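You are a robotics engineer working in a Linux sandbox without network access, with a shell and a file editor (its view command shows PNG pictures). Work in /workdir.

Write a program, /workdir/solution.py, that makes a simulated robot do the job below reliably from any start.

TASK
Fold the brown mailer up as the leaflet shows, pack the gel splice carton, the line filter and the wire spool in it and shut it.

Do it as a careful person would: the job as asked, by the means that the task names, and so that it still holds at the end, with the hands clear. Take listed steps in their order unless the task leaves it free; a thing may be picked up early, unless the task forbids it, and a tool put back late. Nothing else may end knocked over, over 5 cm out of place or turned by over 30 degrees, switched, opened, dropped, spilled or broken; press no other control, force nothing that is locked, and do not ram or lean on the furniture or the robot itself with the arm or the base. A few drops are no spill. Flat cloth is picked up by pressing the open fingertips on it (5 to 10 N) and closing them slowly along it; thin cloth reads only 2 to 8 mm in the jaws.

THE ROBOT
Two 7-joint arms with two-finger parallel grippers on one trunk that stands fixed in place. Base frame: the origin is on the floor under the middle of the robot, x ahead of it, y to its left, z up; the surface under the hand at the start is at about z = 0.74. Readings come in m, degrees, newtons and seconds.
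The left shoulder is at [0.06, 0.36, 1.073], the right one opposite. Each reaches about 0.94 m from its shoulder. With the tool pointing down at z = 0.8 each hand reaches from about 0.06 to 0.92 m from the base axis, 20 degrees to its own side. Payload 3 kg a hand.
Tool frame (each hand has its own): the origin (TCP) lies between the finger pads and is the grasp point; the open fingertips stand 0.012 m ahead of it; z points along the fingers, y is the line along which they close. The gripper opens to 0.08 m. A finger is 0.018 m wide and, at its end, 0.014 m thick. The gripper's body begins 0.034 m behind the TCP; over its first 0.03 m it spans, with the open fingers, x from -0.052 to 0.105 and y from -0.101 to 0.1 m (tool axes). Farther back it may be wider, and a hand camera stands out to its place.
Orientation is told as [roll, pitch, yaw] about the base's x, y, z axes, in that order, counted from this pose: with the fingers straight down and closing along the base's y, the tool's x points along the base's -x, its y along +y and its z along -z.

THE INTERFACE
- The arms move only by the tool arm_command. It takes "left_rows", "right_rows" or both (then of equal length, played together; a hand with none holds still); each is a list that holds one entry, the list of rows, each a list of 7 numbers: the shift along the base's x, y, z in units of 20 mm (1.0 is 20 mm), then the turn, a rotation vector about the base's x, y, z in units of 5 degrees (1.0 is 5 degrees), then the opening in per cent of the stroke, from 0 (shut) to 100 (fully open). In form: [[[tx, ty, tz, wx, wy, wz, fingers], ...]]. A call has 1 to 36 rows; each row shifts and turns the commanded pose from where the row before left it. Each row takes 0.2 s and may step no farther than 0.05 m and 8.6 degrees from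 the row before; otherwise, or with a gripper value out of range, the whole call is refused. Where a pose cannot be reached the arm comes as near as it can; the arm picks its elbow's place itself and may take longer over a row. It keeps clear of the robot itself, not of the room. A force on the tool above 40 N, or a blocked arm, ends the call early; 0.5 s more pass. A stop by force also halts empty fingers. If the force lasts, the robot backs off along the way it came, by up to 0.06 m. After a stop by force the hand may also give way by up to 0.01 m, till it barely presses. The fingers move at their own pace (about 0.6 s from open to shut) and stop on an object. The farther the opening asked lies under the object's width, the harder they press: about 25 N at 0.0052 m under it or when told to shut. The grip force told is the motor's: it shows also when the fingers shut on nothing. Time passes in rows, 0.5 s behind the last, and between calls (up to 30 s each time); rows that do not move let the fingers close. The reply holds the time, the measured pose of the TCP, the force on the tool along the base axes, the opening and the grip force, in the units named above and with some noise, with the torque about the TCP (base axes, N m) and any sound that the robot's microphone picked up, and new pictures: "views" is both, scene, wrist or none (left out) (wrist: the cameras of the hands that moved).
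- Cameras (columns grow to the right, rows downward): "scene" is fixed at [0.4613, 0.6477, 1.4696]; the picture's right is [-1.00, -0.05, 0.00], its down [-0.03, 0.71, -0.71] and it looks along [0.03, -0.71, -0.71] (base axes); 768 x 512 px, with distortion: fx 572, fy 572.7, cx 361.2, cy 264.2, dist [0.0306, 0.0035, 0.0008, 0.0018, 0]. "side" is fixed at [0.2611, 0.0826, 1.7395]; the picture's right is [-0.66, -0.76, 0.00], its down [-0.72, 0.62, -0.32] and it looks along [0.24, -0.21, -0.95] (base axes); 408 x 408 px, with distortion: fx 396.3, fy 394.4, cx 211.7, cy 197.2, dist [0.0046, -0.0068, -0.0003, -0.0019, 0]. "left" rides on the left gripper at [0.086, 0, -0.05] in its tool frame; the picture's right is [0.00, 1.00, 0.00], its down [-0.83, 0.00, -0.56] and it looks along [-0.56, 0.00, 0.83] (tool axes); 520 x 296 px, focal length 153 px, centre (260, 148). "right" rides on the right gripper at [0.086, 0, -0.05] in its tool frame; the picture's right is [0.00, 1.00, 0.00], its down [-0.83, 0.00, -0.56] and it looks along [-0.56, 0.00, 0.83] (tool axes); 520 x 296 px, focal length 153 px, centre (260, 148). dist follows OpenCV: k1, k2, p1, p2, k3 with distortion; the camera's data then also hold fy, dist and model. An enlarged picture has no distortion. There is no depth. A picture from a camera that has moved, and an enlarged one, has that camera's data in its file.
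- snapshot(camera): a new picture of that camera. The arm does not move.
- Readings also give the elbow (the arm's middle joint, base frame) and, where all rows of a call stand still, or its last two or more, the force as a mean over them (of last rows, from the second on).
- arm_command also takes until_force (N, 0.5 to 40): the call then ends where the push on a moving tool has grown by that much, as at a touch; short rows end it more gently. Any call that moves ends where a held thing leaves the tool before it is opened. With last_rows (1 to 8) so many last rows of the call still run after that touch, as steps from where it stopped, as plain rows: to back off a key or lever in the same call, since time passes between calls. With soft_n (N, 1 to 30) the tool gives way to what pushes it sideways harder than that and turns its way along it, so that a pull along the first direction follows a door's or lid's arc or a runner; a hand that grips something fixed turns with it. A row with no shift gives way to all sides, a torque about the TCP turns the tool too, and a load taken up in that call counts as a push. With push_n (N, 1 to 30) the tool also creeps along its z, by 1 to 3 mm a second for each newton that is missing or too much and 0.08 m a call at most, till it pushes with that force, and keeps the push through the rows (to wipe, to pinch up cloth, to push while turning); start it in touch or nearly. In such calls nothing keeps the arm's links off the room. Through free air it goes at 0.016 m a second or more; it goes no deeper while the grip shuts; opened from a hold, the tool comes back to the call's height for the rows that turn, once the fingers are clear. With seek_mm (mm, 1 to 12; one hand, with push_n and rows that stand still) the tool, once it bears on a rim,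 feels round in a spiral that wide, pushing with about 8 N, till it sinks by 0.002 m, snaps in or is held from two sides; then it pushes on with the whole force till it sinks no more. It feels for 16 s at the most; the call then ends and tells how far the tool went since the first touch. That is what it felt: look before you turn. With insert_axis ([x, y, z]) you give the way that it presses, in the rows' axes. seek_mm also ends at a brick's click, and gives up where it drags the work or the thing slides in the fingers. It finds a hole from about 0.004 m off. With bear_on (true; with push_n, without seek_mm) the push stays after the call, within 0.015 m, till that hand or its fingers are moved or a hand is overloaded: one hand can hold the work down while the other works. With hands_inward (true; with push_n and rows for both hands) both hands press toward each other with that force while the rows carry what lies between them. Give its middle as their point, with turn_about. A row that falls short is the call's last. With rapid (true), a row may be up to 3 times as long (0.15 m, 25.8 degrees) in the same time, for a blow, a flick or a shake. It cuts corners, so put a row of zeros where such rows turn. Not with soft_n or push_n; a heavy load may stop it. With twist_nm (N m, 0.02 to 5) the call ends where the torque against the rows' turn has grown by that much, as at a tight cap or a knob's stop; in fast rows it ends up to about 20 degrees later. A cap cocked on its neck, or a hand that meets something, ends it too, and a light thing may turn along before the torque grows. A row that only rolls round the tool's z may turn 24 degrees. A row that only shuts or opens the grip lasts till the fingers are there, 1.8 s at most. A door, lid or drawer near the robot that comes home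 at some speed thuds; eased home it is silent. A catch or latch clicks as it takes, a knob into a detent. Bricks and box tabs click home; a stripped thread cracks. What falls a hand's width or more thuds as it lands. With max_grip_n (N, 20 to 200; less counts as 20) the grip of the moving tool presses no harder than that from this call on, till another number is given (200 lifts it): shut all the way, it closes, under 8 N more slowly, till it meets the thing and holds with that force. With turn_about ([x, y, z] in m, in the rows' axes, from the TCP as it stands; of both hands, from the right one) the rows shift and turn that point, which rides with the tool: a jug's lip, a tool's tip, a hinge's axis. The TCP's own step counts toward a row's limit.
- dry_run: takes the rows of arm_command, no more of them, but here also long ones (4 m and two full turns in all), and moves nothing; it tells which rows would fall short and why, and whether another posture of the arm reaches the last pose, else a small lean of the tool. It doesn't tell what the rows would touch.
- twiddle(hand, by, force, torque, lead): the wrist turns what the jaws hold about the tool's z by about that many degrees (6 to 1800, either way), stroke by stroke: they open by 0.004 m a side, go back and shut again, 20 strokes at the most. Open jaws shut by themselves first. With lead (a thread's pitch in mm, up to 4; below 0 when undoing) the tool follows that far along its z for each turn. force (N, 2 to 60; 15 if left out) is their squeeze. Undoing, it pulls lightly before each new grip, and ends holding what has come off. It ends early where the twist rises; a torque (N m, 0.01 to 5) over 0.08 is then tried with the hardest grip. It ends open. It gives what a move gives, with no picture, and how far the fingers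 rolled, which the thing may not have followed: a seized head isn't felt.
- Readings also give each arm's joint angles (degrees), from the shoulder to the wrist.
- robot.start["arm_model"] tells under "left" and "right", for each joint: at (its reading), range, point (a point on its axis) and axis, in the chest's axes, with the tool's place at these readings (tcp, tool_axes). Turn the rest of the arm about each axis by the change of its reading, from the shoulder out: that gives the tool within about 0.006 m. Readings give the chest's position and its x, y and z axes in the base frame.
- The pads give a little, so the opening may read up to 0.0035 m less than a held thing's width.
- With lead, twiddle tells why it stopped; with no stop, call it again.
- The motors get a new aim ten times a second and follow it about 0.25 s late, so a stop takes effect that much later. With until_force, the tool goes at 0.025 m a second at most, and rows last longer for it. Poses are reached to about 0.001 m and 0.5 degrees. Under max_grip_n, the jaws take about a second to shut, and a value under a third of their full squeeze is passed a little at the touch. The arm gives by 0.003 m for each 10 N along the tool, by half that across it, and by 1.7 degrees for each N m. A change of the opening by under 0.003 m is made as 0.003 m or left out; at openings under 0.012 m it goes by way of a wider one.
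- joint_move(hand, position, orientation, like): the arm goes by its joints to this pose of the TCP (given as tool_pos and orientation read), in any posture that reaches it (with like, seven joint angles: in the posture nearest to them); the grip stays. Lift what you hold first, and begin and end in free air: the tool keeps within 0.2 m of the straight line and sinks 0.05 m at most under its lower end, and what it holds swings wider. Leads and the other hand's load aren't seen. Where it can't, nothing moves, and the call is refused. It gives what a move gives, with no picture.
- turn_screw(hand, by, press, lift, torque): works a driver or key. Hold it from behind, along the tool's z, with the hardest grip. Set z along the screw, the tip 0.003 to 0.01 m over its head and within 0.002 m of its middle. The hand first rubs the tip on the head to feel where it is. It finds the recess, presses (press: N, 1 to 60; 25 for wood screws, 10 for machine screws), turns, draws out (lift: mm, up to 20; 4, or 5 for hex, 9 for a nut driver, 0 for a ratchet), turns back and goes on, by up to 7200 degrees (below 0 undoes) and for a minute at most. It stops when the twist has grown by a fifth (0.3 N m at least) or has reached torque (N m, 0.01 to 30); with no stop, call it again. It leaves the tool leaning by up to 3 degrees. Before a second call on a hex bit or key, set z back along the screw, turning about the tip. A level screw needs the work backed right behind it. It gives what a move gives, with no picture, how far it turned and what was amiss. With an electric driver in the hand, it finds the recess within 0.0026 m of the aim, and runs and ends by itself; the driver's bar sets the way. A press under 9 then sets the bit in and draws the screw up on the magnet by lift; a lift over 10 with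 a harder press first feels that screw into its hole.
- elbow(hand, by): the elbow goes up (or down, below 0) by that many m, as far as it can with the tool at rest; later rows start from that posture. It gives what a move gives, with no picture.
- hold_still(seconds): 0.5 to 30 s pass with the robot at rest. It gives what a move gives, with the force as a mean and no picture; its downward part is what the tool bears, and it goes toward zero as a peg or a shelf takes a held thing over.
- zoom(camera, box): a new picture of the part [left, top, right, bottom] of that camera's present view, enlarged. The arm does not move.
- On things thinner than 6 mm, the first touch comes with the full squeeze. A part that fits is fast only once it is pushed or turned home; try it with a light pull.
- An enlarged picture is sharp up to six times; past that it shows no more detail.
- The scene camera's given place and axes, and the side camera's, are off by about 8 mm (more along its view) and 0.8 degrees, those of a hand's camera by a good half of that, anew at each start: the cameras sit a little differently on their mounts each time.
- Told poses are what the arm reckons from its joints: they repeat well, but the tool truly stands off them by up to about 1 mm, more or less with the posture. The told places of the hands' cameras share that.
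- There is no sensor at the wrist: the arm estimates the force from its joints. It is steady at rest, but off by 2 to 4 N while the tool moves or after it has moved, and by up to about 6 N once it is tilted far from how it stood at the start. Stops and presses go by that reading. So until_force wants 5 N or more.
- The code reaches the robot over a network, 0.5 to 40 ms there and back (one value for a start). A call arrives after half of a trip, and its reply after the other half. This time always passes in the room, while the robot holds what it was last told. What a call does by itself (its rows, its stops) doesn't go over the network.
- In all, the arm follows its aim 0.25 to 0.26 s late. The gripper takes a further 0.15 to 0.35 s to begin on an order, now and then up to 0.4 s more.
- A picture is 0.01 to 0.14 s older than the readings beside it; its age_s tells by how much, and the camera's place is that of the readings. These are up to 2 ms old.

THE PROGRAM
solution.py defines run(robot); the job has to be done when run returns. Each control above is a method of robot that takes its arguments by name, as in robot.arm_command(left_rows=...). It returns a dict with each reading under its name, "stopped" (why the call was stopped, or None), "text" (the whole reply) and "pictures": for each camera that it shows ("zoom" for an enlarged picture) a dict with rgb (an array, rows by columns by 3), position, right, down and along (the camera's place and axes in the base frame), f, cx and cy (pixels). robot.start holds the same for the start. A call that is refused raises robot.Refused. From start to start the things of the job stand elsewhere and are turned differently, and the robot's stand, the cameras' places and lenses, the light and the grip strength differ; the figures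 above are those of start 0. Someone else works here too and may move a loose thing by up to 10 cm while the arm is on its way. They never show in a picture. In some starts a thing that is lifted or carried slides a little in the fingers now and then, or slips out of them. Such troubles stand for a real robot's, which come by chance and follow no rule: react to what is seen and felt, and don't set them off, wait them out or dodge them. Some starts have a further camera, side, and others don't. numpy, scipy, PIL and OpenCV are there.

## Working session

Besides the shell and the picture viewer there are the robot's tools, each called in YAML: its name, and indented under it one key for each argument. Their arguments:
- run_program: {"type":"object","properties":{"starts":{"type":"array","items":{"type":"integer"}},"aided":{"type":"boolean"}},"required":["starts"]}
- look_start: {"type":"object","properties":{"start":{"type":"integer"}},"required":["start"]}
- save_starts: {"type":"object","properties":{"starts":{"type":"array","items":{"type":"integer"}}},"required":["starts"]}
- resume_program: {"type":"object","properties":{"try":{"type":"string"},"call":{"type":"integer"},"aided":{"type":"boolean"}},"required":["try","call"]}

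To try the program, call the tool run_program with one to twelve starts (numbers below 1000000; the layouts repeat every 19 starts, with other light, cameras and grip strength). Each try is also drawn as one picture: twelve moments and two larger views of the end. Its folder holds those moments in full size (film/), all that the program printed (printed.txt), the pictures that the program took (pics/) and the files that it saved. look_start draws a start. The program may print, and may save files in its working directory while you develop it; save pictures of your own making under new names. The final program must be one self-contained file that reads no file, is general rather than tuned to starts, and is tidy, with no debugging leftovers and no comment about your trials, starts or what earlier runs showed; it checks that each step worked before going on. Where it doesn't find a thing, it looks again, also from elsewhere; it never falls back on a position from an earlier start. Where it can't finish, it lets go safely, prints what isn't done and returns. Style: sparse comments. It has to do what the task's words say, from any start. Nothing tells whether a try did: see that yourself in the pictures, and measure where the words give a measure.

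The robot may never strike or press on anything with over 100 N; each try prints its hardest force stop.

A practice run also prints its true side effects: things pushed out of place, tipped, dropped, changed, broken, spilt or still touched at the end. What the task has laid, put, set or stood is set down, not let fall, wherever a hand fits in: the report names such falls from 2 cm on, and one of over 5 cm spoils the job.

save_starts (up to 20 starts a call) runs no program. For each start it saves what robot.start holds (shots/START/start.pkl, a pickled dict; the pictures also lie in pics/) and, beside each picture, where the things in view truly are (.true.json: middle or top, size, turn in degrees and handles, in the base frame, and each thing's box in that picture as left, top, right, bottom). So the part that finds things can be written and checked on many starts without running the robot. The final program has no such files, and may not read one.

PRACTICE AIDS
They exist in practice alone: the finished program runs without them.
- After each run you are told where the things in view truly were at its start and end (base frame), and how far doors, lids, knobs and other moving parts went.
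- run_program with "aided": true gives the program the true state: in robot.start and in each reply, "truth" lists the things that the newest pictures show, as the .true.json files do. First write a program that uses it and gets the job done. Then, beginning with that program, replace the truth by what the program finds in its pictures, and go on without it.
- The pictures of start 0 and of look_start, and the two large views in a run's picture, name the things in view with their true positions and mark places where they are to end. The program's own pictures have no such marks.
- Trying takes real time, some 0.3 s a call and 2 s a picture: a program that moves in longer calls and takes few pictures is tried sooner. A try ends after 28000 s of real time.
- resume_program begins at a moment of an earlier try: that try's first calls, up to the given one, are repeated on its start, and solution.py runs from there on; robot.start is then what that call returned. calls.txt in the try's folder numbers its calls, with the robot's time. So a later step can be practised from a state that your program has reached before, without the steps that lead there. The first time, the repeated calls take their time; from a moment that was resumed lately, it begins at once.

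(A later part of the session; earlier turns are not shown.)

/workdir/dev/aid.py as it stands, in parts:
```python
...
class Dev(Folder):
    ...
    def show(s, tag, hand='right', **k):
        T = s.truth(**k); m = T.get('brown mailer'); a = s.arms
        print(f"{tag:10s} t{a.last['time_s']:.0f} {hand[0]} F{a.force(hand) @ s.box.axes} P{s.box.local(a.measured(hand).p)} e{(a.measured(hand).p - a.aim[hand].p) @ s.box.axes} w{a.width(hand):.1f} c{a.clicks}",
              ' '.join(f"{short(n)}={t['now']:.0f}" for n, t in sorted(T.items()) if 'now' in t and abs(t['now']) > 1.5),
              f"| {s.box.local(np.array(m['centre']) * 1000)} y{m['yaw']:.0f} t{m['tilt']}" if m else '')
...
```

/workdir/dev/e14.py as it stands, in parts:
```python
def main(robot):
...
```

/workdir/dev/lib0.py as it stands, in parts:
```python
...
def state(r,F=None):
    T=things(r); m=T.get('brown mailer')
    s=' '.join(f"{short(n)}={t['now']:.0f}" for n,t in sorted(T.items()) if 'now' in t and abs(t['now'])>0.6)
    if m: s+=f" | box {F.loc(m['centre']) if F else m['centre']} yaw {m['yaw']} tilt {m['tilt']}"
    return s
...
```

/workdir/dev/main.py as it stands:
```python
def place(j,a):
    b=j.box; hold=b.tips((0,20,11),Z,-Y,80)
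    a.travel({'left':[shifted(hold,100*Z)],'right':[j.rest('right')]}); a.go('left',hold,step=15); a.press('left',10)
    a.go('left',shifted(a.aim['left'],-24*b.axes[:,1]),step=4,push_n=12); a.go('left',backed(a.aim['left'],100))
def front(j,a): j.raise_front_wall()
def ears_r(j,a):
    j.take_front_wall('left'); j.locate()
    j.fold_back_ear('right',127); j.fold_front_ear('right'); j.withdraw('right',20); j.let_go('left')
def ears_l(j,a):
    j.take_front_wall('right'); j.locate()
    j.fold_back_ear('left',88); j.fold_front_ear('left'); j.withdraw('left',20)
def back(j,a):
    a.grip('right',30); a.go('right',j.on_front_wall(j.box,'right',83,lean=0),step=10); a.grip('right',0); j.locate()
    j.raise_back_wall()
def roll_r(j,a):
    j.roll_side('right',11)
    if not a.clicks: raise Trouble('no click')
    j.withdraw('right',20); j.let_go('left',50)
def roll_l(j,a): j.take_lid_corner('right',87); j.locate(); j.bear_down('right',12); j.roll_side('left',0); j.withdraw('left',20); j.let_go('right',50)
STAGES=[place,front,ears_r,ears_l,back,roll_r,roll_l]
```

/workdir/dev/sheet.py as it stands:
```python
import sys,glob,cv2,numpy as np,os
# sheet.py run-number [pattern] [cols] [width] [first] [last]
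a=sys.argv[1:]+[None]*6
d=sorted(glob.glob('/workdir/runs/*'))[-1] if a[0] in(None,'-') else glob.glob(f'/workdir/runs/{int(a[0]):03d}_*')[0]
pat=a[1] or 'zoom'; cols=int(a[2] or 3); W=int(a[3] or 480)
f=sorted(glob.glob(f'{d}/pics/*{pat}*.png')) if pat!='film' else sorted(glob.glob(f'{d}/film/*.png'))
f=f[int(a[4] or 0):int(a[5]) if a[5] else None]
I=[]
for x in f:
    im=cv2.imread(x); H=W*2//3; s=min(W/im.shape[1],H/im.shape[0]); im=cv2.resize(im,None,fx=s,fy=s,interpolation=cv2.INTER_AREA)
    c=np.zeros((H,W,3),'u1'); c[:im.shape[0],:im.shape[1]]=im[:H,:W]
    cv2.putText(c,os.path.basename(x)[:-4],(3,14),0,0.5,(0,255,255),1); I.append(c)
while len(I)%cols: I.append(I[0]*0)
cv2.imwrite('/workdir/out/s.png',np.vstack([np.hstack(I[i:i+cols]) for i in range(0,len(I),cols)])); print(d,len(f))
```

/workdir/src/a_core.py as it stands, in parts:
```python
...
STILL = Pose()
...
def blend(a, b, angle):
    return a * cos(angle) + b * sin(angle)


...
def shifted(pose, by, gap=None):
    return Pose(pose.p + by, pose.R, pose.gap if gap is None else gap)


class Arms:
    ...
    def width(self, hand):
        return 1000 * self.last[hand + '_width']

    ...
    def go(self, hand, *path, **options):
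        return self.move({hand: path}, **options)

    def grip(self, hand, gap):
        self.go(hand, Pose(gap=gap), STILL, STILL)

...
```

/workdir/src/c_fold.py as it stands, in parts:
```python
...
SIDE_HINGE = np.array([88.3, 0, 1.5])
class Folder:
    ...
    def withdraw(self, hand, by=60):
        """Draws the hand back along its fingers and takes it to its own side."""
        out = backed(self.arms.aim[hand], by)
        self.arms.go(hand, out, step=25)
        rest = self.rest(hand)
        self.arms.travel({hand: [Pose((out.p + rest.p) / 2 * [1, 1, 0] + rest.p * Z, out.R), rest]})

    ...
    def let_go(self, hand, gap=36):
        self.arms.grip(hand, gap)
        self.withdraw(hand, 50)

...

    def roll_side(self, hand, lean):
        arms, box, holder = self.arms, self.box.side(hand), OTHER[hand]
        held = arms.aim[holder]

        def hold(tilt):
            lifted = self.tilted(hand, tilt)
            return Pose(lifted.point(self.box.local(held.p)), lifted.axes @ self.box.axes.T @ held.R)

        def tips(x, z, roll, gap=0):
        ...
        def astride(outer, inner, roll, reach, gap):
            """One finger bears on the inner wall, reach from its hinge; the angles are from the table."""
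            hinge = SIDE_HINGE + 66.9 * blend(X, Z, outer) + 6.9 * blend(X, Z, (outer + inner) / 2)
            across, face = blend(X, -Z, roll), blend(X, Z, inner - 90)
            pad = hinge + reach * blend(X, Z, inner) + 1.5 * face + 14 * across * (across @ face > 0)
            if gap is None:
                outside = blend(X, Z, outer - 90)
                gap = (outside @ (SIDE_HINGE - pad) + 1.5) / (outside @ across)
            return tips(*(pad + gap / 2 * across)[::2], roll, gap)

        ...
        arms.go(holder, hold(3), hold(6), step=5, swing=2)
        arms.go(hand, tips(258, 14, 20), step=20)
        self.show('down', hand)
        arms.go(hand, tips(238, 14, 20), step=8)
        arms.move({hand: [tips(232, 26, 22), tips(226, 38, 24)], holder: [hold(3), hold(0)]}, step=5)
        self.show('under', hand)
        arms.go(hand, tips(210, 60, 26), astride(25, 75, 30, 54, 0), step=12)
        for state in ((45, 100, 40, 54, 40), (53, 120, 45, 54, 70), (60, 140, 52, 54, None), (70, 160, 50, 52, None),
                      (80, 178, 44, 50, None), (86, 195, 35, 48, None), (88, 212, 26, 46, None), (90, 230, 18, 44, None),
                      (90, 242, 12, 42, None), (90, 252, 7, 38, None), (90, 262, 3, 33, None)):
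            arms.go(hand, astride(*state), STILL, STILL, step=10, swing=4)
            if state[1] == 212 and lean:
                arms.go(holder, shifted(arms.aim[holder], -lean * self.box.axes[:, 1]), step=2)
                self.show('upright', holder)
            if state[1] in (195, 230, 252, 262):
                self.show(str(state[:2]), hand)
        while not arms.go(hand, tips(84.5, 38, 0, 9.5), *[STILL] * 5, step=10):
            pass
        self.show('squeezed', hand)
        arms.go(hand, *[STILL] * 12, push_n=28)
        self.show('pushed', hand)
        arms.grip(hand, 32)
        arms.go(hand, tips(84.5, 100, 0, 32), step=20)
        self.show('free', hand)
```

resume_program:
  try: "036_start4"
  call: 113
  aided: true

```text
start 4: the program ran to its end; ended at 219 s after 34 calls; force stops 0; side effects: mailer lid is still touched; mailer flap is still touched; mailer left dust is still touched; picture: runs/037_start4/film.png
truly, at the start (base frame, m): brown mailer middle [0.464, 0.012, 0.741], turned -88.0 degrees; gel splice carton middle [0.421, -0.313, 0.748], turned -17.0 degrees; brown mailer inside top [0.468, 0.012, 0.743], turned -88.0 degrees; line filter middle [0.62, -0.296, 0.749], turned -141.0 degrees; wire spool middle [0.692, 0.205, 0.748], turned -13.0 degrees; brown mailer left lid wing middle [0.629, 0.118, 0.741], turned to 0.0 degrees (shut 90.0, open 0.0); brown mailer left back ear middle [0.544, 0.122, 0.741], turned to 0.0 degrees (shut 90.0, open 0.0); brown mailer right inner wall middle [0.469, -0.183, 0.741], turned to -0.0 degrees (shut 90.0, open 0.0); brown mailer left inner wall middle [0.458, 0.207, 0.741], turned to -0.0 degrees (shut 90.0, open 0.0); brown mailer left wall top middle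 [0.459, 0.171, 0.741], turned to -0.0 degrees (shut 90.0, open 0.0); brown mailer lid middle [0.632, 0.017, 0.741], turned to -0.0 degrees (shut 90.0, open 0.0); leaflet middle [0.918, 0.078, 0.873], turned -87.0 degrees; brown mailer left outer wall middle [0.46, 0.134, 0.741], turned to -0.0 degrees (shut 90.0, open 0.0); brown mailer tuck flap middle [0.712, 0.019, 0.741], turned to -0.0 degrees (shut 90.0, open 0.0); brown mailer right wall top middle [0.468, -0.147, 0.741], turned to -0.0 degrees (shut 90.0, open 0.0); splice tray middle [0.685, 0.475, 0.745], turned -1.0 degrees
truly, at the end (base frame, m): brown mailer middle [0.438, 0.003, 0.742], turned -87.0 degrees; gel splice carton middle [0.421, -0.313, 0.748], turned -17.0 degrees; brown mailer inside top [0.442, 0.004, 0.744], turned -87.0 degrees; line filter middle [0.62, -0.296, 0.749], turned -141.0 degrees; wire spool middle [0.692, 0.205, 0.748], turned -13.0 degrees; brown mailer right inner wall middle [0.443, -0.094, 0.816], turned to 48.3 degrees (shut 90.0, open 0.0); brown mailer left lid wing middle [0.495, 0.109, 0.857], turned to -0.6 degrees (shut 90.0, open 0.0); brown mailer right lid wing middle [0.502, -0.094, 0.86], turned to 6.5 degrees (shut 90.0, open 0.0); brown mailer right wall top middle [0.444, -0.125, 0.799], turned to 55.7 degrees (shut 90.0, open 0.0); brown mailer right front ear middle [0.411, -0.083, 0.777], turned to 89.2 degrees (shut 90.0, open 0.0); brown mailer right back ear middle [0.474, -0.08, 0.778], turned to 87.9 degrees (shut 90.0, open 0.0); brown mailer tuck flap middle [0.506, 0.009, 0.938], turned to -0.0 degrees (shut 90.0, open 0.0); brown mailer lid middle [0.5, 0.008, 0.859], turned to 1.9 degrees (shut 90.0, open 0.0); brown mailer right outer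 wall middle [0.443, -0.106, 0.77], turned to 51.1 degrees (shut 90.0, open 0.0); brown mailer front wall middle [0.384, 0.001, 0.776], turned to 85.7 degrees (shut 90.0, open 0.0); brown mailer back wall middle [0.493, 0.006, 0.776], turned to 83.9 degrees (shut 90.0, open 0.0)
truly, parts that move: brown mailer left lid wing turns from 90 (shut) to 0 (open) degrees: 0 at the start, -0.9 to 1.2 on the way, -0.6 at the end; brown mailer left back ear turns from 90 (shut) to 0 (open) degrees: 0 at the start, 0 to 88.8 on the way, 88.8 at the end; brown mailer right inner wall turns from 90 (shut) to 0 (open) degrees: -0 at the start, -0 to 81.5 on the way, 48.3 at the end; brown mailer left inner wall turns from 90 (shut) to 0 (open) degrees: -0 at the start, -0 to -0 on the way, -0 at the end; brown mailer left wall top turns from 90 (shut) to 0 (open) degrees: -0 at the start, -0 to 1.1 on the way, 1.1 at the end; brown mailer lid turns from 90 (shut) to 0 (open) degrees: -0 at the start, -0.5 to 10.4 on the way, 1.9 at the end; brown mailer left outer wall turns from 90 (shut) to 0 (open) degrees: -0 at the start, -0 to 6.1 on the way, 6.1 at the end; brown mailer tuck flap turns from 90 (shut) to 0 (open) degrees: -0 at the start, -0 to -0 on the way, -0 at the end
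down       t187 r F[ 1.9 -1.6 -0.3] P[262.3  -5.2  24.8] e[ 0.2 -0.2 -0.5] w0.0 c0 BW=81 LBE=89 LFE=92 LOW=6 lid=5 RLW=10 ROW=16 | [-1.1 -0.9 11. ] y-88 t6
under      t190 r F[ 0.9 -1.3 -1.9] P[230.7  -4.9  49. ] e[-0.2  0.1  0. ] w0.0 c0 BW=80 LBE=89 lid=5 RBE=89 RFE=94 RIW=2 RLW=10 ROW=21 RWT=2 | [-1.1 -0.9  2. ] y-88 t0
(86, 195)  t201 r F[ 2.2 -1.3  1.1] P[72.7 -4.9 53.9] e[-0.4  0.1  0.1] w62.0 c0 BW=80 FW=86 lid=5 RBE=94 RFE=95 RIW=25 RLW=10 ROW=90 RWT=78 | [-1.2 -3.9  1. ] y-88 t0
upright    t204 l F[ 0.5  4.2 14.3] P[-72.6  58.6 159.7] e[-0.8  0.4  0.6] w2.6 c0 BW=86 FW=86 RBE=90 RFE=95 RIW=37 RLW=6 ROW=89 RWT=85 | [-1.2 -3.9  1. ] y-88 t0
(90, 230)  t205 r F[-0.1 -1.8  3.4] P[74.4 -5.4 43.8] e[-0.4 -0.4  0.4] w39.2 c0 BW=86 FW=86 RBE=90 RFE=93 RIW=43 RLW=6 ROW=90 RWT=96 | [-2.3 -4.9  1. ] y-88 t0
(90, 252)  t208 r F[-2.5 -1.8 -0.4] P[79.8 -5.  44.1] e[-0.7  0.  -0.3] w21.8 c0 BW=86 FW=86 RBE=89 RFE=89 RIW=64 RLW=6 ROW=89 RWT=98 | [-1.3 -4.9  2. ] y-88 t0
(90, 262)  t210 r F[-3.2 -1.4 -3. ] P[82.2 -4.9 47. ] e[-1.   0.1 -1. ] w19.6 c0 BW=86 FW=86 RBE=89 RFE=89 RIW=67 RLW=6 ROW=89 RWT=96 | [ 1.7 -6.1  3. ] y-87 t1
squeezed   t212 r F[-3.3 -3.2 -1.4] P[83.3 -5.3 49.4] e[-1.2 -0.3 -0.6] w18.9 c0 BW=85 FW=86 RBE=89 RFE=89 RIW=70 RLW=6 ROW=89 RWT=94 | [ 3.7 -6.2  4. ] y-87 t1
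pushed     t214 r F[ 4.6 -6.1 28.9] P[83.2 -3.7 45.4] e[ 0.8 -0.9  8.7] w18.5 c0 BW=85 FW=86 RBE=90 RFE=90 RIW=77 RLW=6 ROW=90 RWT=87 | [ 3.7 -5.2  1. ] y-86 t0
free       t218 r F[ 1.6 -1.3  0.2] P[ 86.   -7.4 109.9] e[ 1.5 -2.4 -2.1] w32.1 c0 BW=84 FW=86 lid=2 RBE=88 RFE=89 RIW=48 RLW=6 ROW=51 RWT=56 | [ 2.6 -7.1  2. ] y-87 t1
TROUBLE no click ['stages:454']
```

```bash
cd /workdir; grep -l -i "click" runs/*/printed.txt; for f in $(grep -l -i "heard\|click" runs/0[12]*/printed.txt); do echo == $f; tail -22 $f | cut -c1-220; done | head -90
```

```text
runs/021_start4/printed.txt
runs/022_start4/printed.txt
runs/036_start4/printed.txt
runs/037_start4/printed.txt
== runs/021_start4/printed.txt
w20 [-3.5 -1.1  4.5] [83.  -4.3 42. ] 0.0209 2.4 FW=82 LBE=1 LWT=1 RFE=89 RIW=86 ROW=89 RWT=82 | box [0. 0. 1.] yaw -88.0 tilt 0
STOP stopped in row 4 (right hand): the held thing left the tool; the comma
w9.5 [-0.1  0.4  0.9] [85.1 -5.1 42.1] 0.0092 7.0 FW=82 LBE=1 LWT=1 RFE=90 RIW=109 ROW=90 RWT=71 | box [0. 0. 2.] yaw -88.0 tilt 0
push15 [ 2.8 -1.8 14.2] [84.7 -4.  37.1] 0.0095 8.0 FW=82 LBE=1 LWT=1 RFE=90 RIW=102 ROW=90 RWT=79 | box [0. 0. 2.] yaw -88.0 tilt 0
   !! heard: click
push28 [ 5.9 -6.2 27.4] [84.2 -3.8 36.5] 0.0095 7.8 FW=82 LBE=1 LWT=1 RFE=90 RIW=98 ROW=90 RWT=83 | box [-1.  0.  2.] yaw -88.0 tilt 0
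w0 [ 6.  -6.3 27.4] [84.2 -3.7 36.5] 0.009 39.0 FW=82 LBE=1 LWT=1 RFE=90 RIW=98 ROW=90 RWT=83 | box [-1.  0.  1.] yaw -88.0 tilt 0
push28 [ 4.9 -3.9 26.5] [84.1 -3.7 36.5] 0.009 39.3 FW=82 LBE=1 LWT=1 RFE=90 RIW=98 ROW=90 RWT=83 | box [-1.  0.  2.] yaw -88.0 tilt 0
open [ 1.  -2.8  2.1] [84.2 -3.9 36.9] 0.0321 0.0 FW=83 LBE=1 LWT=1 RFE=90 RIW=96 ROW=90 RWT=83 | box [-1. -1.  2.] yaw -88.0 tilt 0
free [ 1.1 -0.8 -0.3] [ 86.5  -6.8 129.6] 0.0321 0.1 FW=87 LBE=1 LWT=1 RFE=89 RIW=97 ROW=90 RWT=83 | box [-0. -1.  2.] yaw -88.0 tilt 0
== runs/022_start4/printed.txt
start [ 0.8  0.7 -0.3] [-51.  -59.   48.6] 0.0026 39.3 FW=82 LBE=1 LWT=1 RFE=90 RIW=102 ROW=90 RWT=79 | box [0. 0. 2.] yaw -88.0 tilt 0
   !! heard: click
58 [ 6.1 12.3 -1.5] [-48.8 -77.8  49.2] 0.0101 38.9 FW=81 LBE=1 LWT=1 RBE=1 RFE=89 RIW=101 ROW=90 RWT=79 | box [ -5.3 -11.9   4. ] yaw -82.0 tilt 2
18 [-5.3 -9.2 18.2] [80.4 -6.7 38.8] 0.0106 19.5 FW=81 LBE=1 LWT=1 RBE=1 RFE=89 RIW=101 ROW=90 RWT=79 | box [ -5.3 -11.9   4. ] yaw -82.0 tilt 2
22 [ -4.2 -11.9  21.7] [80.3 -6.5 38.5] 0.0106 20.0 FW=81 LBE=1 LWT=1 RBE=1 RFE=89 RIW=101 ROW=90 RWT=79 | box [ -5.3 -11.9   4. ] yaw -81.0 tilt 2
26 [ -4.4 -10.8  25.6] [80.4 -6.4 38.4] 0.0106 19.8 FW=81 LBE=1 LWT=1 RBE=1 RFE=89 RIW=101 ROW=90 RWT=79 | box [ -5.3 -11.9   4. ] yaw -81.0 tilt 2
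30 [ -3.5 -12.3  31.1] [80.1 -6.2 38.1] 0.0108 20.6 FW=81 LBE=1 LWT=1 RBE=1 RFE=89 RIW=102 ROW=90 RWT=79 | box [ -5.3 -12.9   4. ] yaw -81.0 tilt 1
   !! right hand out of reach, approached as far as the arm can: row 1 (row 1: the arm can't take that pose from this posture; short by 0.0 m and 4.0 degrees)
ABORT
```

```bash
cd /workdir; python3 dev/sheet.py 37 zoom 3 520 -6
```

```text
/workdir/runs/037_start4 6
```

View /workdir/out/s.png

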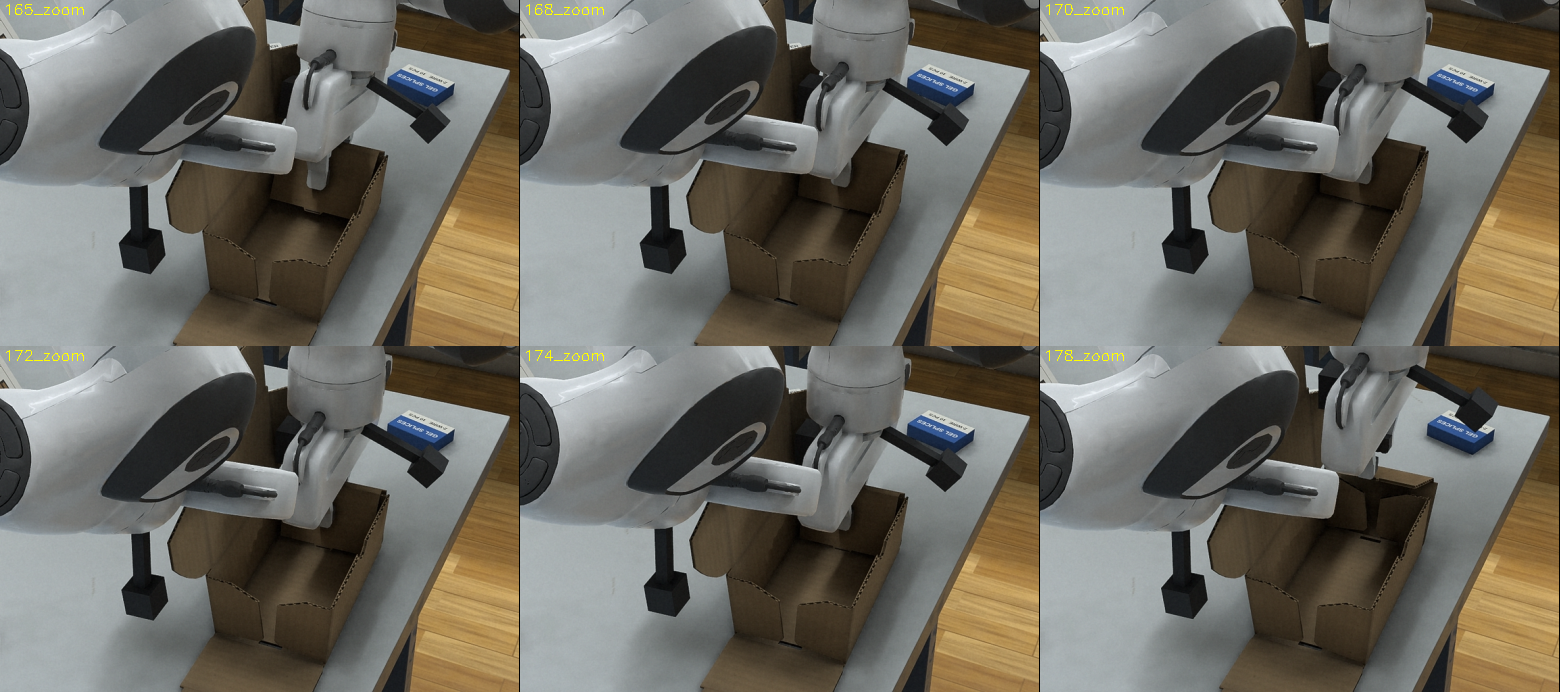

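```bash
cd /workdir; python3 - <<'E'
p='src/c_fold.py'; s=open(p).read()
s=s.replace("""                gap = (outside @ (SIDE_HINGE - pad) + 1.5) / (outside @ across)
""","""                top = SIDE_HINGE + 68.4 * blend(X, Z, outer) + 1.5 * outside
                gap = max((outside @ (top - pad)) / (outside @ across), (top - pad) @ across)
""")
s=s.replace("""(90, 230, 18, 44, None),
                      (90, 242, 12, 42, None), (90, 252, 7, 38, None), (90, 262, 3, 33, None)):""","""(90, 228, 14, 43, None),
                      (90, 236, -2, 41, None), (90, 242, -18, 40, None), (90, 256, -18, 35, None), (90, 270, -18, 31, None),
                      (90, 270, -9, 31, None)):""")
s=s.replace("(195, 230, 252, 262)","(228, 242, 256, 270)")
s=s.replace("            arms.go(hand, astride(*state), STILL, STILL, step=10, swing=4)\n","            while not arms.go(hand, astride(*state), STILL, STILL, step=10, swing=4):\n                pass\n")
open(p,'w').write(s)
p='dev/aid.py'; s=open(p).read()
s=s.replace("w{a.width(hand):.1f} c{a.clicks}","w{a.width(hand):.1f}/{a.aim[hand].gap:.0f} g{a.last[hand+'_grasp_force']:.0f} c{a.clicks}")
open(p,'w').write(s)
E
dev/mk roll_r roll_l
```

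```text
(no output)
```

resume_program:
  try: "036_start4"
  call: 113
  aided: true

```text
start 4: the program ran to its end; ended at 224 s after 38 calls; force stops 0; side effects: mailer lid is still touched; mailer flap is still touched; mailer left dust is still touched; picture: runs/038_start4/film.png
truly, at the start (base frame, m): brown mailer middle [0.464, 0.012, 0.741], turned -88.0 degrees; gel splice carton middle [0.421, -0.313, 0.748], turned -17.0 degrees; brown mailer inside top [0.468, 0.012, 0.743], turned -88.0 degrees; line filter middle [0.62, -0.296, 0.749], turned -141.0 degrees; wire spool middle [0.692, 0.205, 0.748], turned -13.0 degrees; brown mailer left lid wing middle [0.629, 0.118, 0.741], turned to 0.0 degrees (shut 90.0, open 0.0); brown mailer left back ear middle [0.544, 0.122, 0.741], turned to 0.0 degrees (shut 90.0, open 0.0); brown mailer right inner wall middle [0.469, -0.183, 0.741], turned to -0.0 degrees (shut 90.0, open 0.0); brown mailer left inner wall middle [0.458, 0.207, 0.741], turned to -0.0 degrees (shut 90.0, open 0.0); brown mailer left wall top middle [0.459, 0.171, 0.741], turned to -0.0 degrees (shut 90.0, open 0.0); brown mailer lid middle [0.632, 0.017, 0.741], turned to -0.0 degrees (shut 90.0, open 0.0); leaflet middle [0.918, 0.078, 0.873], turned -87.0 degrees; brown mailer left outer wall middle [0.46, 0.134, 0.741], turned to -0.0 degrees (shut 90.0, open 0.0); brown mailer tuck flap middle [0.712, 0.019, 0.741], turned to -0.0 degrees (shut 90.0, open 0.0); brown mailer right wall top middle [0.468, -0.147, 0.741], turned to -0.0 degrees (shut 90.0, open 0.0); splice tray middle [0.685, 0.475, 0.745], turned -1.0 degrees
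truly, at the end (base frame, m): brown mailer middle [0.433, 0.005, 0.742], turned -88.0 degrees; gel splice carton middle [0.421, -0.313, 0.748], turned -17.0 degrees; brown mailer inside top [0.437, 0.005, 0.743], turned -88.0 degrees; line filter middle [0.62, -0.296, 0.749], turned -141.0 degrees; wire spool middle [0.692, 0.205, 0.748], turned -13.0 degrees; brown mailer right wall top middle [0.437, -0.08, 0.81], turned to 69.4 degrees (shut 90.0, open 0.0); brown mailer left lid wing middle [0.495, 0.11, 0.858], turned to -0.4 degrees (shut 90.0, open 0.0); brown mailer right lid wing middle [0.501, -0.093, 0.858], turned to 6.5 degrees (shut 90.0, open 0.0); brown mailer right inner wall middle [0.437, -0.076, 0.779], turned to 109.2 degrees (shut 90.0, open 0.0); brown mailer right outer wall middle [0.437, -0.083, 0.776], turned to 89.8 degrees (shut 90.0, open 0.0); brown mailer right back ear middle [0.471, -0.078, 0.777], turned to 89.5 degrees (shut 90.0, open 0.0); brown mailer tuck flap middle [0.506, 0.008, 0.938], turned to -0.0 degrees (shut 90.0, open 0.0); brown mailer lid middle [0.499, 0.008, 0.858], turned to 4.1 degrees (shut 90.0, open 0.0); brown mailer right front ear middle [0.406, -0.081, 0.775], turned to 89.5 degrees (shut 90.0, open 0.0); brown mailer back wall middle [0.49, 0.008, 0.775], turned to 80.8 degrees (shut 90.0, open 0.0); brown mailer left back ear middle [0.464, 0.092, 0.777], turned to 88.7 degrees (shut 90.0, open 0.0)
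truly, parts that move: brown mailer left lid wing turns from 90 (shut) to 0 (open) degrees: 0 at the start, -0.9 to 0.5 on the way, -0.4 at the end; brown mailer left back ear turns from 90 (shut) to 0 (open) degrees: 0 at the start, 0 to 88.8 on the way, 88.7 at the end; brown mailer right inner wall turns from 90 (shut) to 0 (open) degrees: -0 at the start, -0 to 109.5 on the way, 109.2 at the end; brown mailer left inner wall turns from 90 (shut) to 0 (open) degrees: -0 at the start, -0 to -0 on the way, -0 at the end; brown mailer left wall top turns from 90 (shut) to 0 (open) degrees: -0 at the start, -0 to 1.1 on the way, 1.1 at the end; brown mailer lid turns from 90 (shut) to 0 (open) degrees: -0 at the start, -0.3 to 5.3 on the way, 4.1 at the end; brown mailer left outer wall turns from 90 (shut) to 0 (open) degrees: -0 at the start, -0 to 6.1 on the way, 6.1 at the end; brown mailer tuck flap turns from 90 (shut) to 0 (open) degrees: -0 at the start, -0 to -0 on the way, -0 at the end
down       t187 r F[ 1.4 -1.6 -0.1] P[262.1  -5.2  25.1] e[-0.  -0.2 -0.2] w0.0/0 g31 c0 BW=81 LBE=89 LFE=92 LOW=6 lid=5 RLW=10 ROW=16 | [-1.1 -0.9 11. ] y-88 t6
under      t190 r F[ 1.6 -0.8 -2. ] P[230.6  -5.1  49.5] e[-0.3 -0.1  0.5] w0.0/0 g30 c0 BW=81 LBE=89 lid=5 RBE=89 RFE=94 RIW=2 RLW=10 ROW=21 RWT=2 | [-1.1 -0.9  2. ] y-88 t0
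upright    t204 l F[ 0.9  4.5 14.8] P[-72.7  58.7 159.4] e[-0.8  0.5  0.3] w2.6/0 g39 c0 BW=86 FW=86 RBE=90 RFE=94 RIW=36 RLW=7 ROW=88 RWT=86 | [-1.2 -3.9  1. ] y-88 t0
(90, 228)  t206 r F[ 0.8 -2.4  1.3] P[73.5 -5.1 47.4] e[-0.3 -0.1  0.6] w39.2/39 g0 c0 BW=86 FW=86 RBE=90 RFE=90 RIW=39 RLW=7 ROW=90 RWT=98 | [-2.2 -3.9  1. ] y-88 t0
(90, 242)  t209 r F[-1.4 -0.3  0.9] P[74.8 -5.1 52.8] e[-0.8 -0.1  0.1] w37.6/38 g1 c0 BW=86 FW=86 RBE=89 RFE=89 RIW=53 RLW=7 ROW=89 RWT=98 | [-1.3 -4.9  1. ] y-87 t0
(90, 256)  t210 r F[-4.1  0.7  2.2] P[79.6 -4.9 51.9] e[-1.6  0.1  0.5] w28.2/28 g2 c0 BW=86 FW=86 RBE=89 RFE=89 RIW=65 RLW=7 ROW=89 RWT=97 | [-0.3 -5.   1. ] y-87 t0
(90, 270)  t212 r F[-4.9 -0.   4.4] P[83.2 -4.6 53.5] e[-2.3  0.4  1.7] w22.4/19 g15 c0 BW=85 FW=86 RBE=90 RFE=91 RIW=86 RLW=7 ROW=90 RWT=81 | [ 3.7 -5.2  2. ] y-87 t0
(90, 270)  t215 r F[ 0.4 -0.7  0.6] P[84.8 -5.4 50.8] e[-0.5 -0.4  0.4] w15.0/15 g0 c0 BW=81 FW=86 lid=4 RBE=89 RFE=89 RIW=107 RLW=7 ROW=90 RWT=70 | [  1.4 -11.1   2. ] y-87 t0
squeezed   t217 r F[ 1.6 -1.4  0.6] P[84.4 -5.4 50.9] e[-0.1 -0.4  0.9] w10.3/10 g6 c0 BW=81 FW=86 lid=4 RBE=90 RFE=90 RIW=109 RLW=7 ROW=90 RWT=69 | [  0.4 -12.    2. ] y-87 t0
pushed     t220 r F[ 7.4 -3.5 29.2] P[84.2 -4.3 37.6] e[ 1.1 -0.6  8.8] w10.3/10 g6 c0 BW=81 FW=86 lid=4 RBE=90 RFE=91 RIW=109 RLW=6 ROW=90 RWT=69 | [ -0.6 -12.    2. ] y-87 t0
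free       t224 r F[ 1.2 -1.6 -1.7] P[ 86.5  -6.2 110.7] e[ 2.  -1.2 -1.3] w32.1/32 g0 c0 BW=81 LBE=89 lid=4 RBE=90 RFE=90 RIW=109 RLW=6 ROW=90 RWT=69 | [  0.4 -12.    2. ] y-88 t0
TROUBLE no click ['stages:457']
```

```bash
cd /workdir; python3 - <<'E'
p='src/c_fold.py'; s=open(p).read()
s=s.replace("""            if state[1] == 212 and lean:
                arms.go(holder, shifted(arms.aim[holder], -lean * self.box.axes[:, 1]), step=2)
                self.show('upright', holder)
""","").replace("def roll_side(self, hand, lean):","def roll_side(self, hand):")
s=s.replace("""        arms.go(hand, *[STILL] * 12, push_n=28)
        self.show('pushed', hand)
""","""        arms.go(hand, *[STILL] * 10, push_n=24, bear_on=True)
        self.show('pushed', hand)
        arms.grip(holder, 50)
        self.show('let go', hand)
        arms.go(hand, *[STILL] * 6, push_n=30)
        self.show('pushed', hand)
        self.withdraw(holder, 50)
""")
open(p,'w').write(s)
p='dev/main.py'; s=open(p).read()
s=s.replace("j.roll_side('right',11)","j.roll_side('right')").replace("j.roll_side('left',0)","j.roll_side('left')")
s=s.replace("; j.let_go('left',50)","").replace("; j.let_go('right',50)","")
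open(p,'w').write(s)
E
dev/mk roll_r roll_l
```

```text
(no output)
```

resume_program:
  try: "036_start4"
  call: 113
  aided: true

```text
start 4: the program ran to its end; ended at 228 s after 42 calls; force stops 0; side effects: none; picture: runs/039_start4/film.png
truly, at the start (base frame, m): brown mailer middle [0.464, 0.012, 0.741], turned -88.0 degrees; gel splice carton middle [0.421, -0.313, 0.748], turned -17.0 degrees; brown mailer inside top [0.468, 0.012, 0.743], turned -88.0 degrees; line filter middle [0.62, -0.296, 0.749], turned -141.0 degrees; wire spool middle [0.692, 0.205, 0.748], turned -13.0 degrees; brown mailer left lid wing middle [0.629, 0.118, 0.741], turned to 0.0 degrees (shut 90.0, open 0.0); brown mailer left back ear middle [0.544, 0.122, 0.741], turned to 0.0 degrees (shut 90.0, open 0.0); brown mailer right inner wall middle [0.469, -0.183, 0.741], turned to -0.0 degrees (shut 90.0, open 0.0); brown mailer left inner wall middle [0.458, 0.207, 0.741], turned to -0.0 degrees (shut 90.0, open 0.0); brown mailer left wall top middle [0.459, 0.171, 0.741], turned to -0.0 degrees (shut 90.0, open 0.0); brown mailer lid middle [0.632, 0.017, 0.741], turned to -0.0 degrees (shut 90.0, open 0.0); leaflet middle [0.918, 0.078, 0.873], turned -87.0 degrees; brown mailer left outer wall middle [0.46, 0.134, 0.741], turned to -0.0 degrees (shut 90.0, open 0.0); brown mailer tuck flap middle [0.712, 0.019, 0.741], turned to -0.0 degrees (shut 90.0, open 0.0); brown mailer right wall top middle [0.468, -0.147, 0.741], turned to -0.0 degrees (shut 90.0, open 0.0); splice tray middle [0.685, 0.475, 0.745], turned -1.0 degrees
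truly, at the end (base frame, m): brown mailer middle [0.44, 0.007, 0.741], turned -87.0 degrees; gel splice carton middle [0.421, -0.313, 0.748], turned -17.0 degrees; brown mailer inside top [0.444, 0.007, 0.743], turned -87.0 degrees; line filter middle [0.62, -0.296, 0.749], turned -141.0 degrees; wire spool middle [0.692, 0.205, 0.748], turned -13.0 degrees; brown mailer right wall top middle [0.445, -0.078, 0.809], turned to 75.8 degrees (shut 90.0, open 0.0); brown mailer right lid wing middle [0.51, -0.09, 0.857], turned to 10.1 degrees (shut 90.0, open 0.0); brown mailer right inner wall middle [0.445, -0.074, 0.778], turned to 103.4 degrees (shut 90.0, open 0.0); brown mailer right outer wall middle [0.445, -0.081, 0.775], turned to 89.7 degrees (shut 90.0, open 0.0); brown mailer right front ear middle [0.413, -0.08, 0.775], turned to 89.4 degrees (shut 90.0, open 0.0); brown mailer right back ear middle [0.479, -0.076, 0.777], turned to 89.4 degrees (shut 90.0, open 0.0); brown mailer lid middle [0.509, 0.011, 0.857], turned to 0.9 degrees (shut 90.0, open 0.0); brown mailer front wall middle [0.386, 0.004, 0.775], turned to 84.8 degrees (shut 90.0, open 0.0); brown mailer back wall middle [0.497, 0.01, 0.775], turned to 81.4 degrees (shut 90.0, open 0.0); brown mailer tuck flap middle [0.519, 0.012, 0.936], turned to -0.0 degrees (shut 90.0, open 0.0); brown mailer left front ear middle [0.404, 0.089, 0.775], turned to 92.1 degrees (shut 90.0, open 0.0)
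truly, parts that move: brown mailer left lid wing turns from 90 (shut) to 0 (open) degrees: 0 at the start, -1 to 0.4 on the way, -0.4 at the end; brown mailer left back ear turns from 90 (shut) to 0 (open) degrees: 0 at the start, 0 to 88.8 on the way, 88.8 at the end; brown mailer right inner wall turns from 90 (shut) to 0 (open) degrees: -0 at the start, -0 to 114.2 on the way, 103.4 at the end; brown mailer left inner wall turns from 90 (shut) to 0 (open) degrees: -0 at the start, -0 to -0 on the way, -0 at the end; brown mailer left wall top turns from 90 (shut) to 0 (open) degrees: -0 at the start, -0 to 1.1 on the way, 1.1 at the end; brown mailer lid turns from 90 (shut) to 0 (open) degrees: -0 at the start, -0 to 5.3 on the way, 0.9 at the end; brown mailer left outer wall turns from 90 (shut) to 0 (open) degrees: -0 at the start, -0 to 6.1 on the way, 6.1 at the end; brown mailer tuck flap turns from 90 (shut) to 0 (open) degrees: -0 at the start, -0 to -0 on the way, -0 at the end
down       t187 r F[ 1.4 -1.6 -0.1] P[262.1  -5.2  25.1] e[-0.  -0.2 -0.2] w0.0/0 g31 c0 BW=81 LBE=89 LFE=92 LOW=6 lid=5 RLW=10 ROW=16 | [-1.1 -0.9 11. ] y-88 t6
under      t190 r F[ 1.6 -0.8 -2. ] P[230.6  -5.1  49.5] e[-0.3 -0.1  0.5] w0.0/0 g30 c0 BW=81 LBE=89 lid=5 RBE=89 RFE=94 RIW=2 RLW=10 ROW=21 RWT=2 | [-1.1 -0.9  2. ] y-88 t0
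(90, 228)  t204 r F[ 1.4 -1.7  1.9] P[73.8 -4.9 47.5] e[0.1 0.1 0.7] w39.2/39 g0 c0 BW=81 FW=86 lid=4 RBE=92 RFE=94 RIW=57 RLW=10 ROW=89 RWT=82 | [-2.2 -3.9  1. ] y-88 t0
(90, 242)  t207 r F[-1.  -2.1  1.7] P[75.3 -5.2 53. ] e[-0.3 -0.2  0.3] w37.6/38 g1 c0 BW=81 FW=85 lid=4 RBE=89 RFE=91 RIW=72 RLW=10 ROW=89 RWT=80 | [-1.2 -3.9  2. ] y-88 t0
(90, 256)  t208 r F[-3.4 -0.   1.2] P[80.8 -5.1 51. ] e[-0.3 -0.1 -0.4] w27.9/28 g1 c0 BW=81 FW=85 lid=4 RBE=89 RFE=90 RIW=87 RLW=10 ROW=89 RWT=79 | [-1.2 -2.9  2. ] y-88 t0
(90, 270)  t210 r F[-1.3 -0.2  4.2] P[85.1 -4.8 51.7] e[-0.4  0.2 -0.1] w19.8/19 g5 c0 BW=80 FW=85 lid=4 RBE=89 RFE=89 RIW=100 RLW=10 ROW=89 RWT=73 | [ 2.8 -4.2  2. ] y-87 t1
(90, 270)  t213 r F[-0.7 -1.2  0.7] P[85.  -5.1 50.8] e[-0.4 -0.1  0.4] w15.0/15 g1 c0 BW=80 FW=85 lid=4 RBE=90 RFE=90 RIW=108 RLW=10 ROW=90 RWT=67 | [ 1.8 -4.1  2. ] y-87 t0
squeezed   t215 r F[ 3.5 -1.3 -0.5] P[84.7 -5.3 50.2] e[ 0.2 -0.3  0.2] w9.2/10 g5 c0 BW=80 FW=85 lid=5 RBE=90 RFE=90 RIW=114 RLW=10 ROW=90 RWT=66 | [-0.2 -4.   2. ] y-87 t0
pushed     t217 r F[ 8.8 -1.6 23.4] P[84.8 -4.2 37.7] e[ 1.3 -0.3  7. ] w9.5/10 g6 c0 BW=81 FW=85 lid=4 RBE=90 RFE=90 RIW=110 RLW=10 ROW=90 RWT=70 | [-0.2 -4.   2. ] y-88 t0
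let go     t219 r F[ 7.9 -1.3 22.2] P[84.6 -4.1 37.6] e[ 1.1 -0.2  6.9] w9.5/10 g6 c0 BW=81 FW=85 RBE=90 RFE=90 RIW=110 RLW=10 ROW=90 RWT=70 | [-0.2 -4.   1. ] y-87 t0
pushed     t221 r F[ 8.6 -3.4 31.2] P[84.3 -4.  37.3] e[ 1.3 -0.6  9.4] w9.7/10 g7 c0 BW=81 FW=85 RBE=90 RFE=90 RIW=107 RLW=10 ROW=90 RWT=73 | [-0.2 -4.   1. ] y-87 t0
free       t228 r F[ 0.2 -1.2 -0.5] P[ 86.2  -6.7 110.3] e[ 1.7 -1.7 -1.7] w32.3/32 g0 c0 BW=81 FW=85 LFE=92 RBE=89 RFE=89 RIW=103 RLW=10 ROW=90 RWT=76 | [-1.3 -4.9  1. ] y-87 t0
TROUBLE no click ['stages:459']
```

```bash
cd /workdir; python3 - <<'E'
p='src/c_fold.py'; s=open(p).read()
s=s.replace("""        arms.go(hand, *[STILL] * 10, push_n=24, bear_on=True)
        self.show('pushed', hand)
        arms.grip(holder, 50)
        self.show('let go', hand)
        arms.go(hand, *[STILL] * 6, push_n=30)
        self.show('pushed', hand)
""","""        if lean:
            arms.go(holder, shifted(arms.aim[holder], -lean * self.box.axes[:, 1]), step=2)
        self.show('upright', holder)
        arms.go(hand, *[STILL] * 12, push_n=28, bear_on=True)
        self.show('pushed', hand)
        arms.grip(holder, 50)
""").replace("def roll_side(self, hand):","def roll_side(self, hand, lean):")
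open(p,'w').write(s)
p='dev/main.py'; s=open(p).read()
s=s.replace("j.roll_side('right')","j.roll_side('right',14)").replace("j.roll_side('left')","j.roll_side('left',0)")
open(p,'w').write(s)
E
dev/mk roll_r roll_l
```

```text
(no output)
```

resume_program:
  try: "036_start4"
  call: 113
  aided: true

```text
start 4: the program ran to its end; ended at 293 s after 99 calls; force stops 0; side effects: none; picture: runs/040_start4/film.png
truly, at the start (base frame, m): brown mailer middle [0.464, 0.012, 0.741], turned -88.0 degrees; gel splice carton middle [0.421, -0.313, 0.748], turned -17.0 degrees; brown mailer inside top [0.468, 0.012, 0.743], turned -88.0 degrees; line filter middle [0.62, -0.296, 0.749], turned -141.0 degrees; wire spool middle [0.692, 0.205, 0.748], turned -13.0 degrees; brown mailer left lid wing middle [0.629, 0.118, 0.741], turned to 0.0 degrees (shut 90.0, open 0.0); brown mailer left back ear middle [0.544, 0.122, 0.741], turned to 0.0 degrees (shut 90.0, open 0.0); brown mailer right inner wall middle [0.469, -0.183, 0.741], turned to -0.0 degrees (shut 90.0, open 0.0); brown mailer left inner wall middle [0.458, 0.207, 0.741], turned to -0.0 degrees (shut 90.0, open 0.0); brown mailer left wall top middle [0.459, 0.171, 0.741], turned to -0.0 degrees (shut 90.0, open 0.0); brown mailer lid middle [0.632, 0.017, 0.741], turned to -0.0 degrees (shut 90.0, open 0.0); leaflet middle [0.918, 0.078, 0.873], turned -87.0 degrees; brown mailer left outer wall middle [0.46, 0.134, 0.741], turned to -0.0 degrees (shut 90.0, open 0.0); brown mailer tuck flap middle [0.712, 0.019, 0.741], turned to -0.0 degrees (shut 90.0, open 0.0); brown mailer right wall top middle [0.468, -0.147, 0.741], turned to -0.0 degrees (shut 90.0, open 0.0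); splice tray middle [0.685, 0.475, 0.745], turned -1.0 degrees
truly, at the end (base frame, m): brown mailer middle [0.444, 0.005, 0.741], turned -85.0 degrees; gel splice carton middle [0.421, -0.313, 0.748], turned -17.0 degrees; brown mailer inside top [0.448, 0.005, 0.743], turned -85.0 degrees; line filter middle [0.62, -0.296, 0.749], turned -141.0 degrees; wire spool middle [0.692, 0.205, 0.748], turned -13.0 degrees; brown mailer left lid wing middle [0.489, 0.11, 0.858], turned to -0.6 degrees (shut 90.0, open 0.0); brown mailer right lid wing middle [0.502, -0.092, 0.858], turned to 6.7 degrees (shut 90.0, open 0.0); brown mailer right wall top middle [0.45, -0.08, 0.808], turned to 93.0 degrees (shut 90.0, open 0.0); brown mailer left wall top middle [0.437, 0.09, 0.808], turned to 93.7 degrees (shut 90.0, open 0.0); brown mailer left outer wall middle [0.437, 0.093, 0.775], turned to 89.6 degrees (shut 90.0, open 0.0); brown mailer right outer wall middle [0.451, -0.083, 0.775], turned to 89.6 degrees (shut 90.0, open 0.0); brown mailer right front ear middle [0.421, -0.082, 0.774], turned to 89.4 degrees (shut 90.0, open 0.0); brown mailer left back ear middle [0.466, 0.092, 0.774], turned to 89.4 degrees (shut 90.0, open 0.0); brown mailer left front ear middle [0.408, 0.088, 0.774], turned to 89.4 degrees (shut 90.0, open 0.0); brown mailer left inner wall middle [0.437, 0.086, 0.775], turned to 85.6 degrees (shut 90.0, open 0.0); brown mailer right inner wall middle [0.45, -0.076, 0.776], turned to 86.4 degrees (shut 90.0, open 0.0)
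truly, parts that move: brown mailer left lid wing turns from 90 (shut) to 0 (open) degrees: 0 at the start, -1.1 to 0.4 on the way, -0.6 at the end; brown mailer left back ear turns from 90 (shut) to 0 (open) degrees: 0 at the start, 0 to 90.4 on the way, 89.4 at the end; brown mailer right inner wall turns from 90 (shut) to 0 (open) degrees: -0 at the start, -0 to 118.8 on the way, 86.4 at the end; brown mailer left inner wall turns from 90 (shut) to 0 (open) degrees: -0 at the start, -0 to 99.8 on the way, 85.6 at the end; brown mailer left wall top turns from 90 (shut) to 0 (open) degrees: -0 at the start, -0 to 99.3 on the way, 93.7 at the end; brown mailer lid turns from 90 (shut) to 0 (open) degrees: -0 at the start, -3.6 to 5.2 on the way, -0.9 at the end; brown mailer left outer wall turns from 90 (shut) to 0 (open) degrees: -0 at the start, -0 to 90.4 on the way, 89.6 at the end; brown mailer tuck flap turns from 90 (shut) to 0 (open) degrees: -0 at the start, -0 to -0 on the way, -0 at the end
=88 LFE=92 RBE=89 RFE=89 RIW=86 RLW=7 ROW=90 RWT=93 | [-1.2 -3.9  1. ] y-86 t0
## roll_r t 233.9 [-58.9, -55.4, 68.0, 154.1, 55.6, 68.1, -77.5] [82.6, -65.1, -70.9, 152.7, -62.2, 76.3, 11.1]
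lid held   t240 r F[ 2.4 -2.9 -1.3] P[ 71.9  63.2 156.9] e[-0.1  0.5 -0.1] w2.6/0 g39 c1 BW=88 FW=88 RBE=89 RFE=89 RIW=86 RLW=5 ROW=90 RWT=93 | [ 1.  -0.1  3. ] y-86 t1
pressed    t243 r F[ 1.6 -1.1 12.1] P[ 71.1  64.7 156.7] e[0.1 1.9 4.4] w2.6/0 g39 c1 BW=88 FW=88 RBE=89 RFE=89 RIW=86 RLW=5 ROW=90 RWT=93 | [0. 0. 3.] y-86 t2
down       t248 l F[ 1.4 -1.3 -0.3] P[-262.9   -6.2   24.5] e[-0.8 -1.2 -0.8] w0.0/0 g30 c1 BW=88 RBE=89 RIW=86 RLW=5 ROW=90 RWT=93 | [ 0.  0. 13.] y-86 t6
under      t251 l F[-0.4 -0.6 -1.3] P[-230.8   -5.9   48.2] e[ 0.1 -0.9 -0.8] w0.0/0 g30 c1 BW=88 LIW=8 LOW=14 LWT=9 RBE=89 RIW=86 RLW=5 ROW=90 RWT=93 | [-0.1 -1.   4. ] y-86 t2
(90, 228)  t265 l F[0.3 0.3 1.4] P[-74.   -5.9  46.2] e[-0.2 -0.9 -0.6] w38.5/39 g2 c1 BW=87 FW=89 LBE=90 LFE=91 LIW=37 LOW=90 LWT=99 RLW=5 | [ 0.9 -1.1  2. ] y-85 t1
(90, 242)  t269 l F[ 3.9 -0.6  1.7] P[-75.8  -5.8  51.6] e[-0.1 -0.8 -1.1] w37.8/38 g1 c1 BW=87 FW=89 LBE=90 LFE=90 LIW=51 LOW=90 LWT=99 RLW=5 | [-0.1 -1.   2. ] y-86 t1
(90, 256)  t270 l F[ 5.  -0.1  0.7] P[-81.1  -5.8  51. ] e[ 0.  -0.8 -0.4] w28.4/28 g2 c1 BW=87 FW=89 LBE=89 LFE=89 LIW=64 LOW=89 LWT=98 RLW=5 | [-0.1 -1.   2. ] y-86 t1
(90, 270)  t271 l F[ 4.8 -1.   4.2] P[-84.3  -5.6  52.8] e[ 1.1 -0.6  1. ] w21.8/19 g12 c1 BW=86 FW=89 LBE=90 LFE=91 LIW=90 LOW=90 LWT=78 RLW=4 | [-3.1 -0.8  3. ] y-86 t1
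(90, 270)  t274 l F[-0.7 -0.1  0.6] P[-84.8  -4.7  50.8] e[0.5 0.3 0.4] w16.1/15 g0 c2 BW=88 FW=89 LBE=90 LFE=90 LIW=99 LOW=90 LWT=80 lid=-2 RLW=4 | [-1.   0.1  3. ] y-86 t2
squeezed   t275 l F[-1.9 -1.1  0.4] P[-84.5  -4.8  50.8] e[-0.   0.2  0.8] w10.3/10 g2 c2 BW=89 FW=89 LBE=90 LFE=91 LIW=98 LOW=90 LWT=81 lid=-2 RLW=5 | [1.1 0.9 3. ] y-86 t1
upright    t275 r F[ 4.9 -1.3 -0.3] P[ 71.3  63.9 157.2] e[0.3 1.1 4.9] w2.6/0 g39 c2 BW=89 FW=89 LBE=90 LFE=91 LIW=98 LOW=90 LWT=81 lid=-2 RLW=5 | [1.1 0.9 3. ] y-86 t1
pushed     t278 l F[-3.6 -6.1 26.4] P[-84.8  -3.9  35. ] e[-0.5 -0.9  7.9] w9.9/10 g5 c2 BW=89 FW=89 LBE=90 LFE=90 LIW=86 LOW=90 LWT=94 lid=-4 RLW=5 | [1.2 2.9 2. ] y-85 t0
free       t288 l F[0.6 0.4 0.1] P[-84.1  -6.6 110.4] e[ 0.4 -1.6 -1.6] w31.9/32 g0 c2 BW=89 FW=89 LBE=89 LFE=89 LIW=86 LOW=90 LWT=94 RWT=93 | [1.2 2.9 1. ] y-85 t0
## roll_l t 293.1 [-45.0, -38.5, 56.3, 156.6, 39.6, 54.7, -66.2] [67.5, -41.8, -59.2, 155.8, -43.1, 56.9, -2.0]
```

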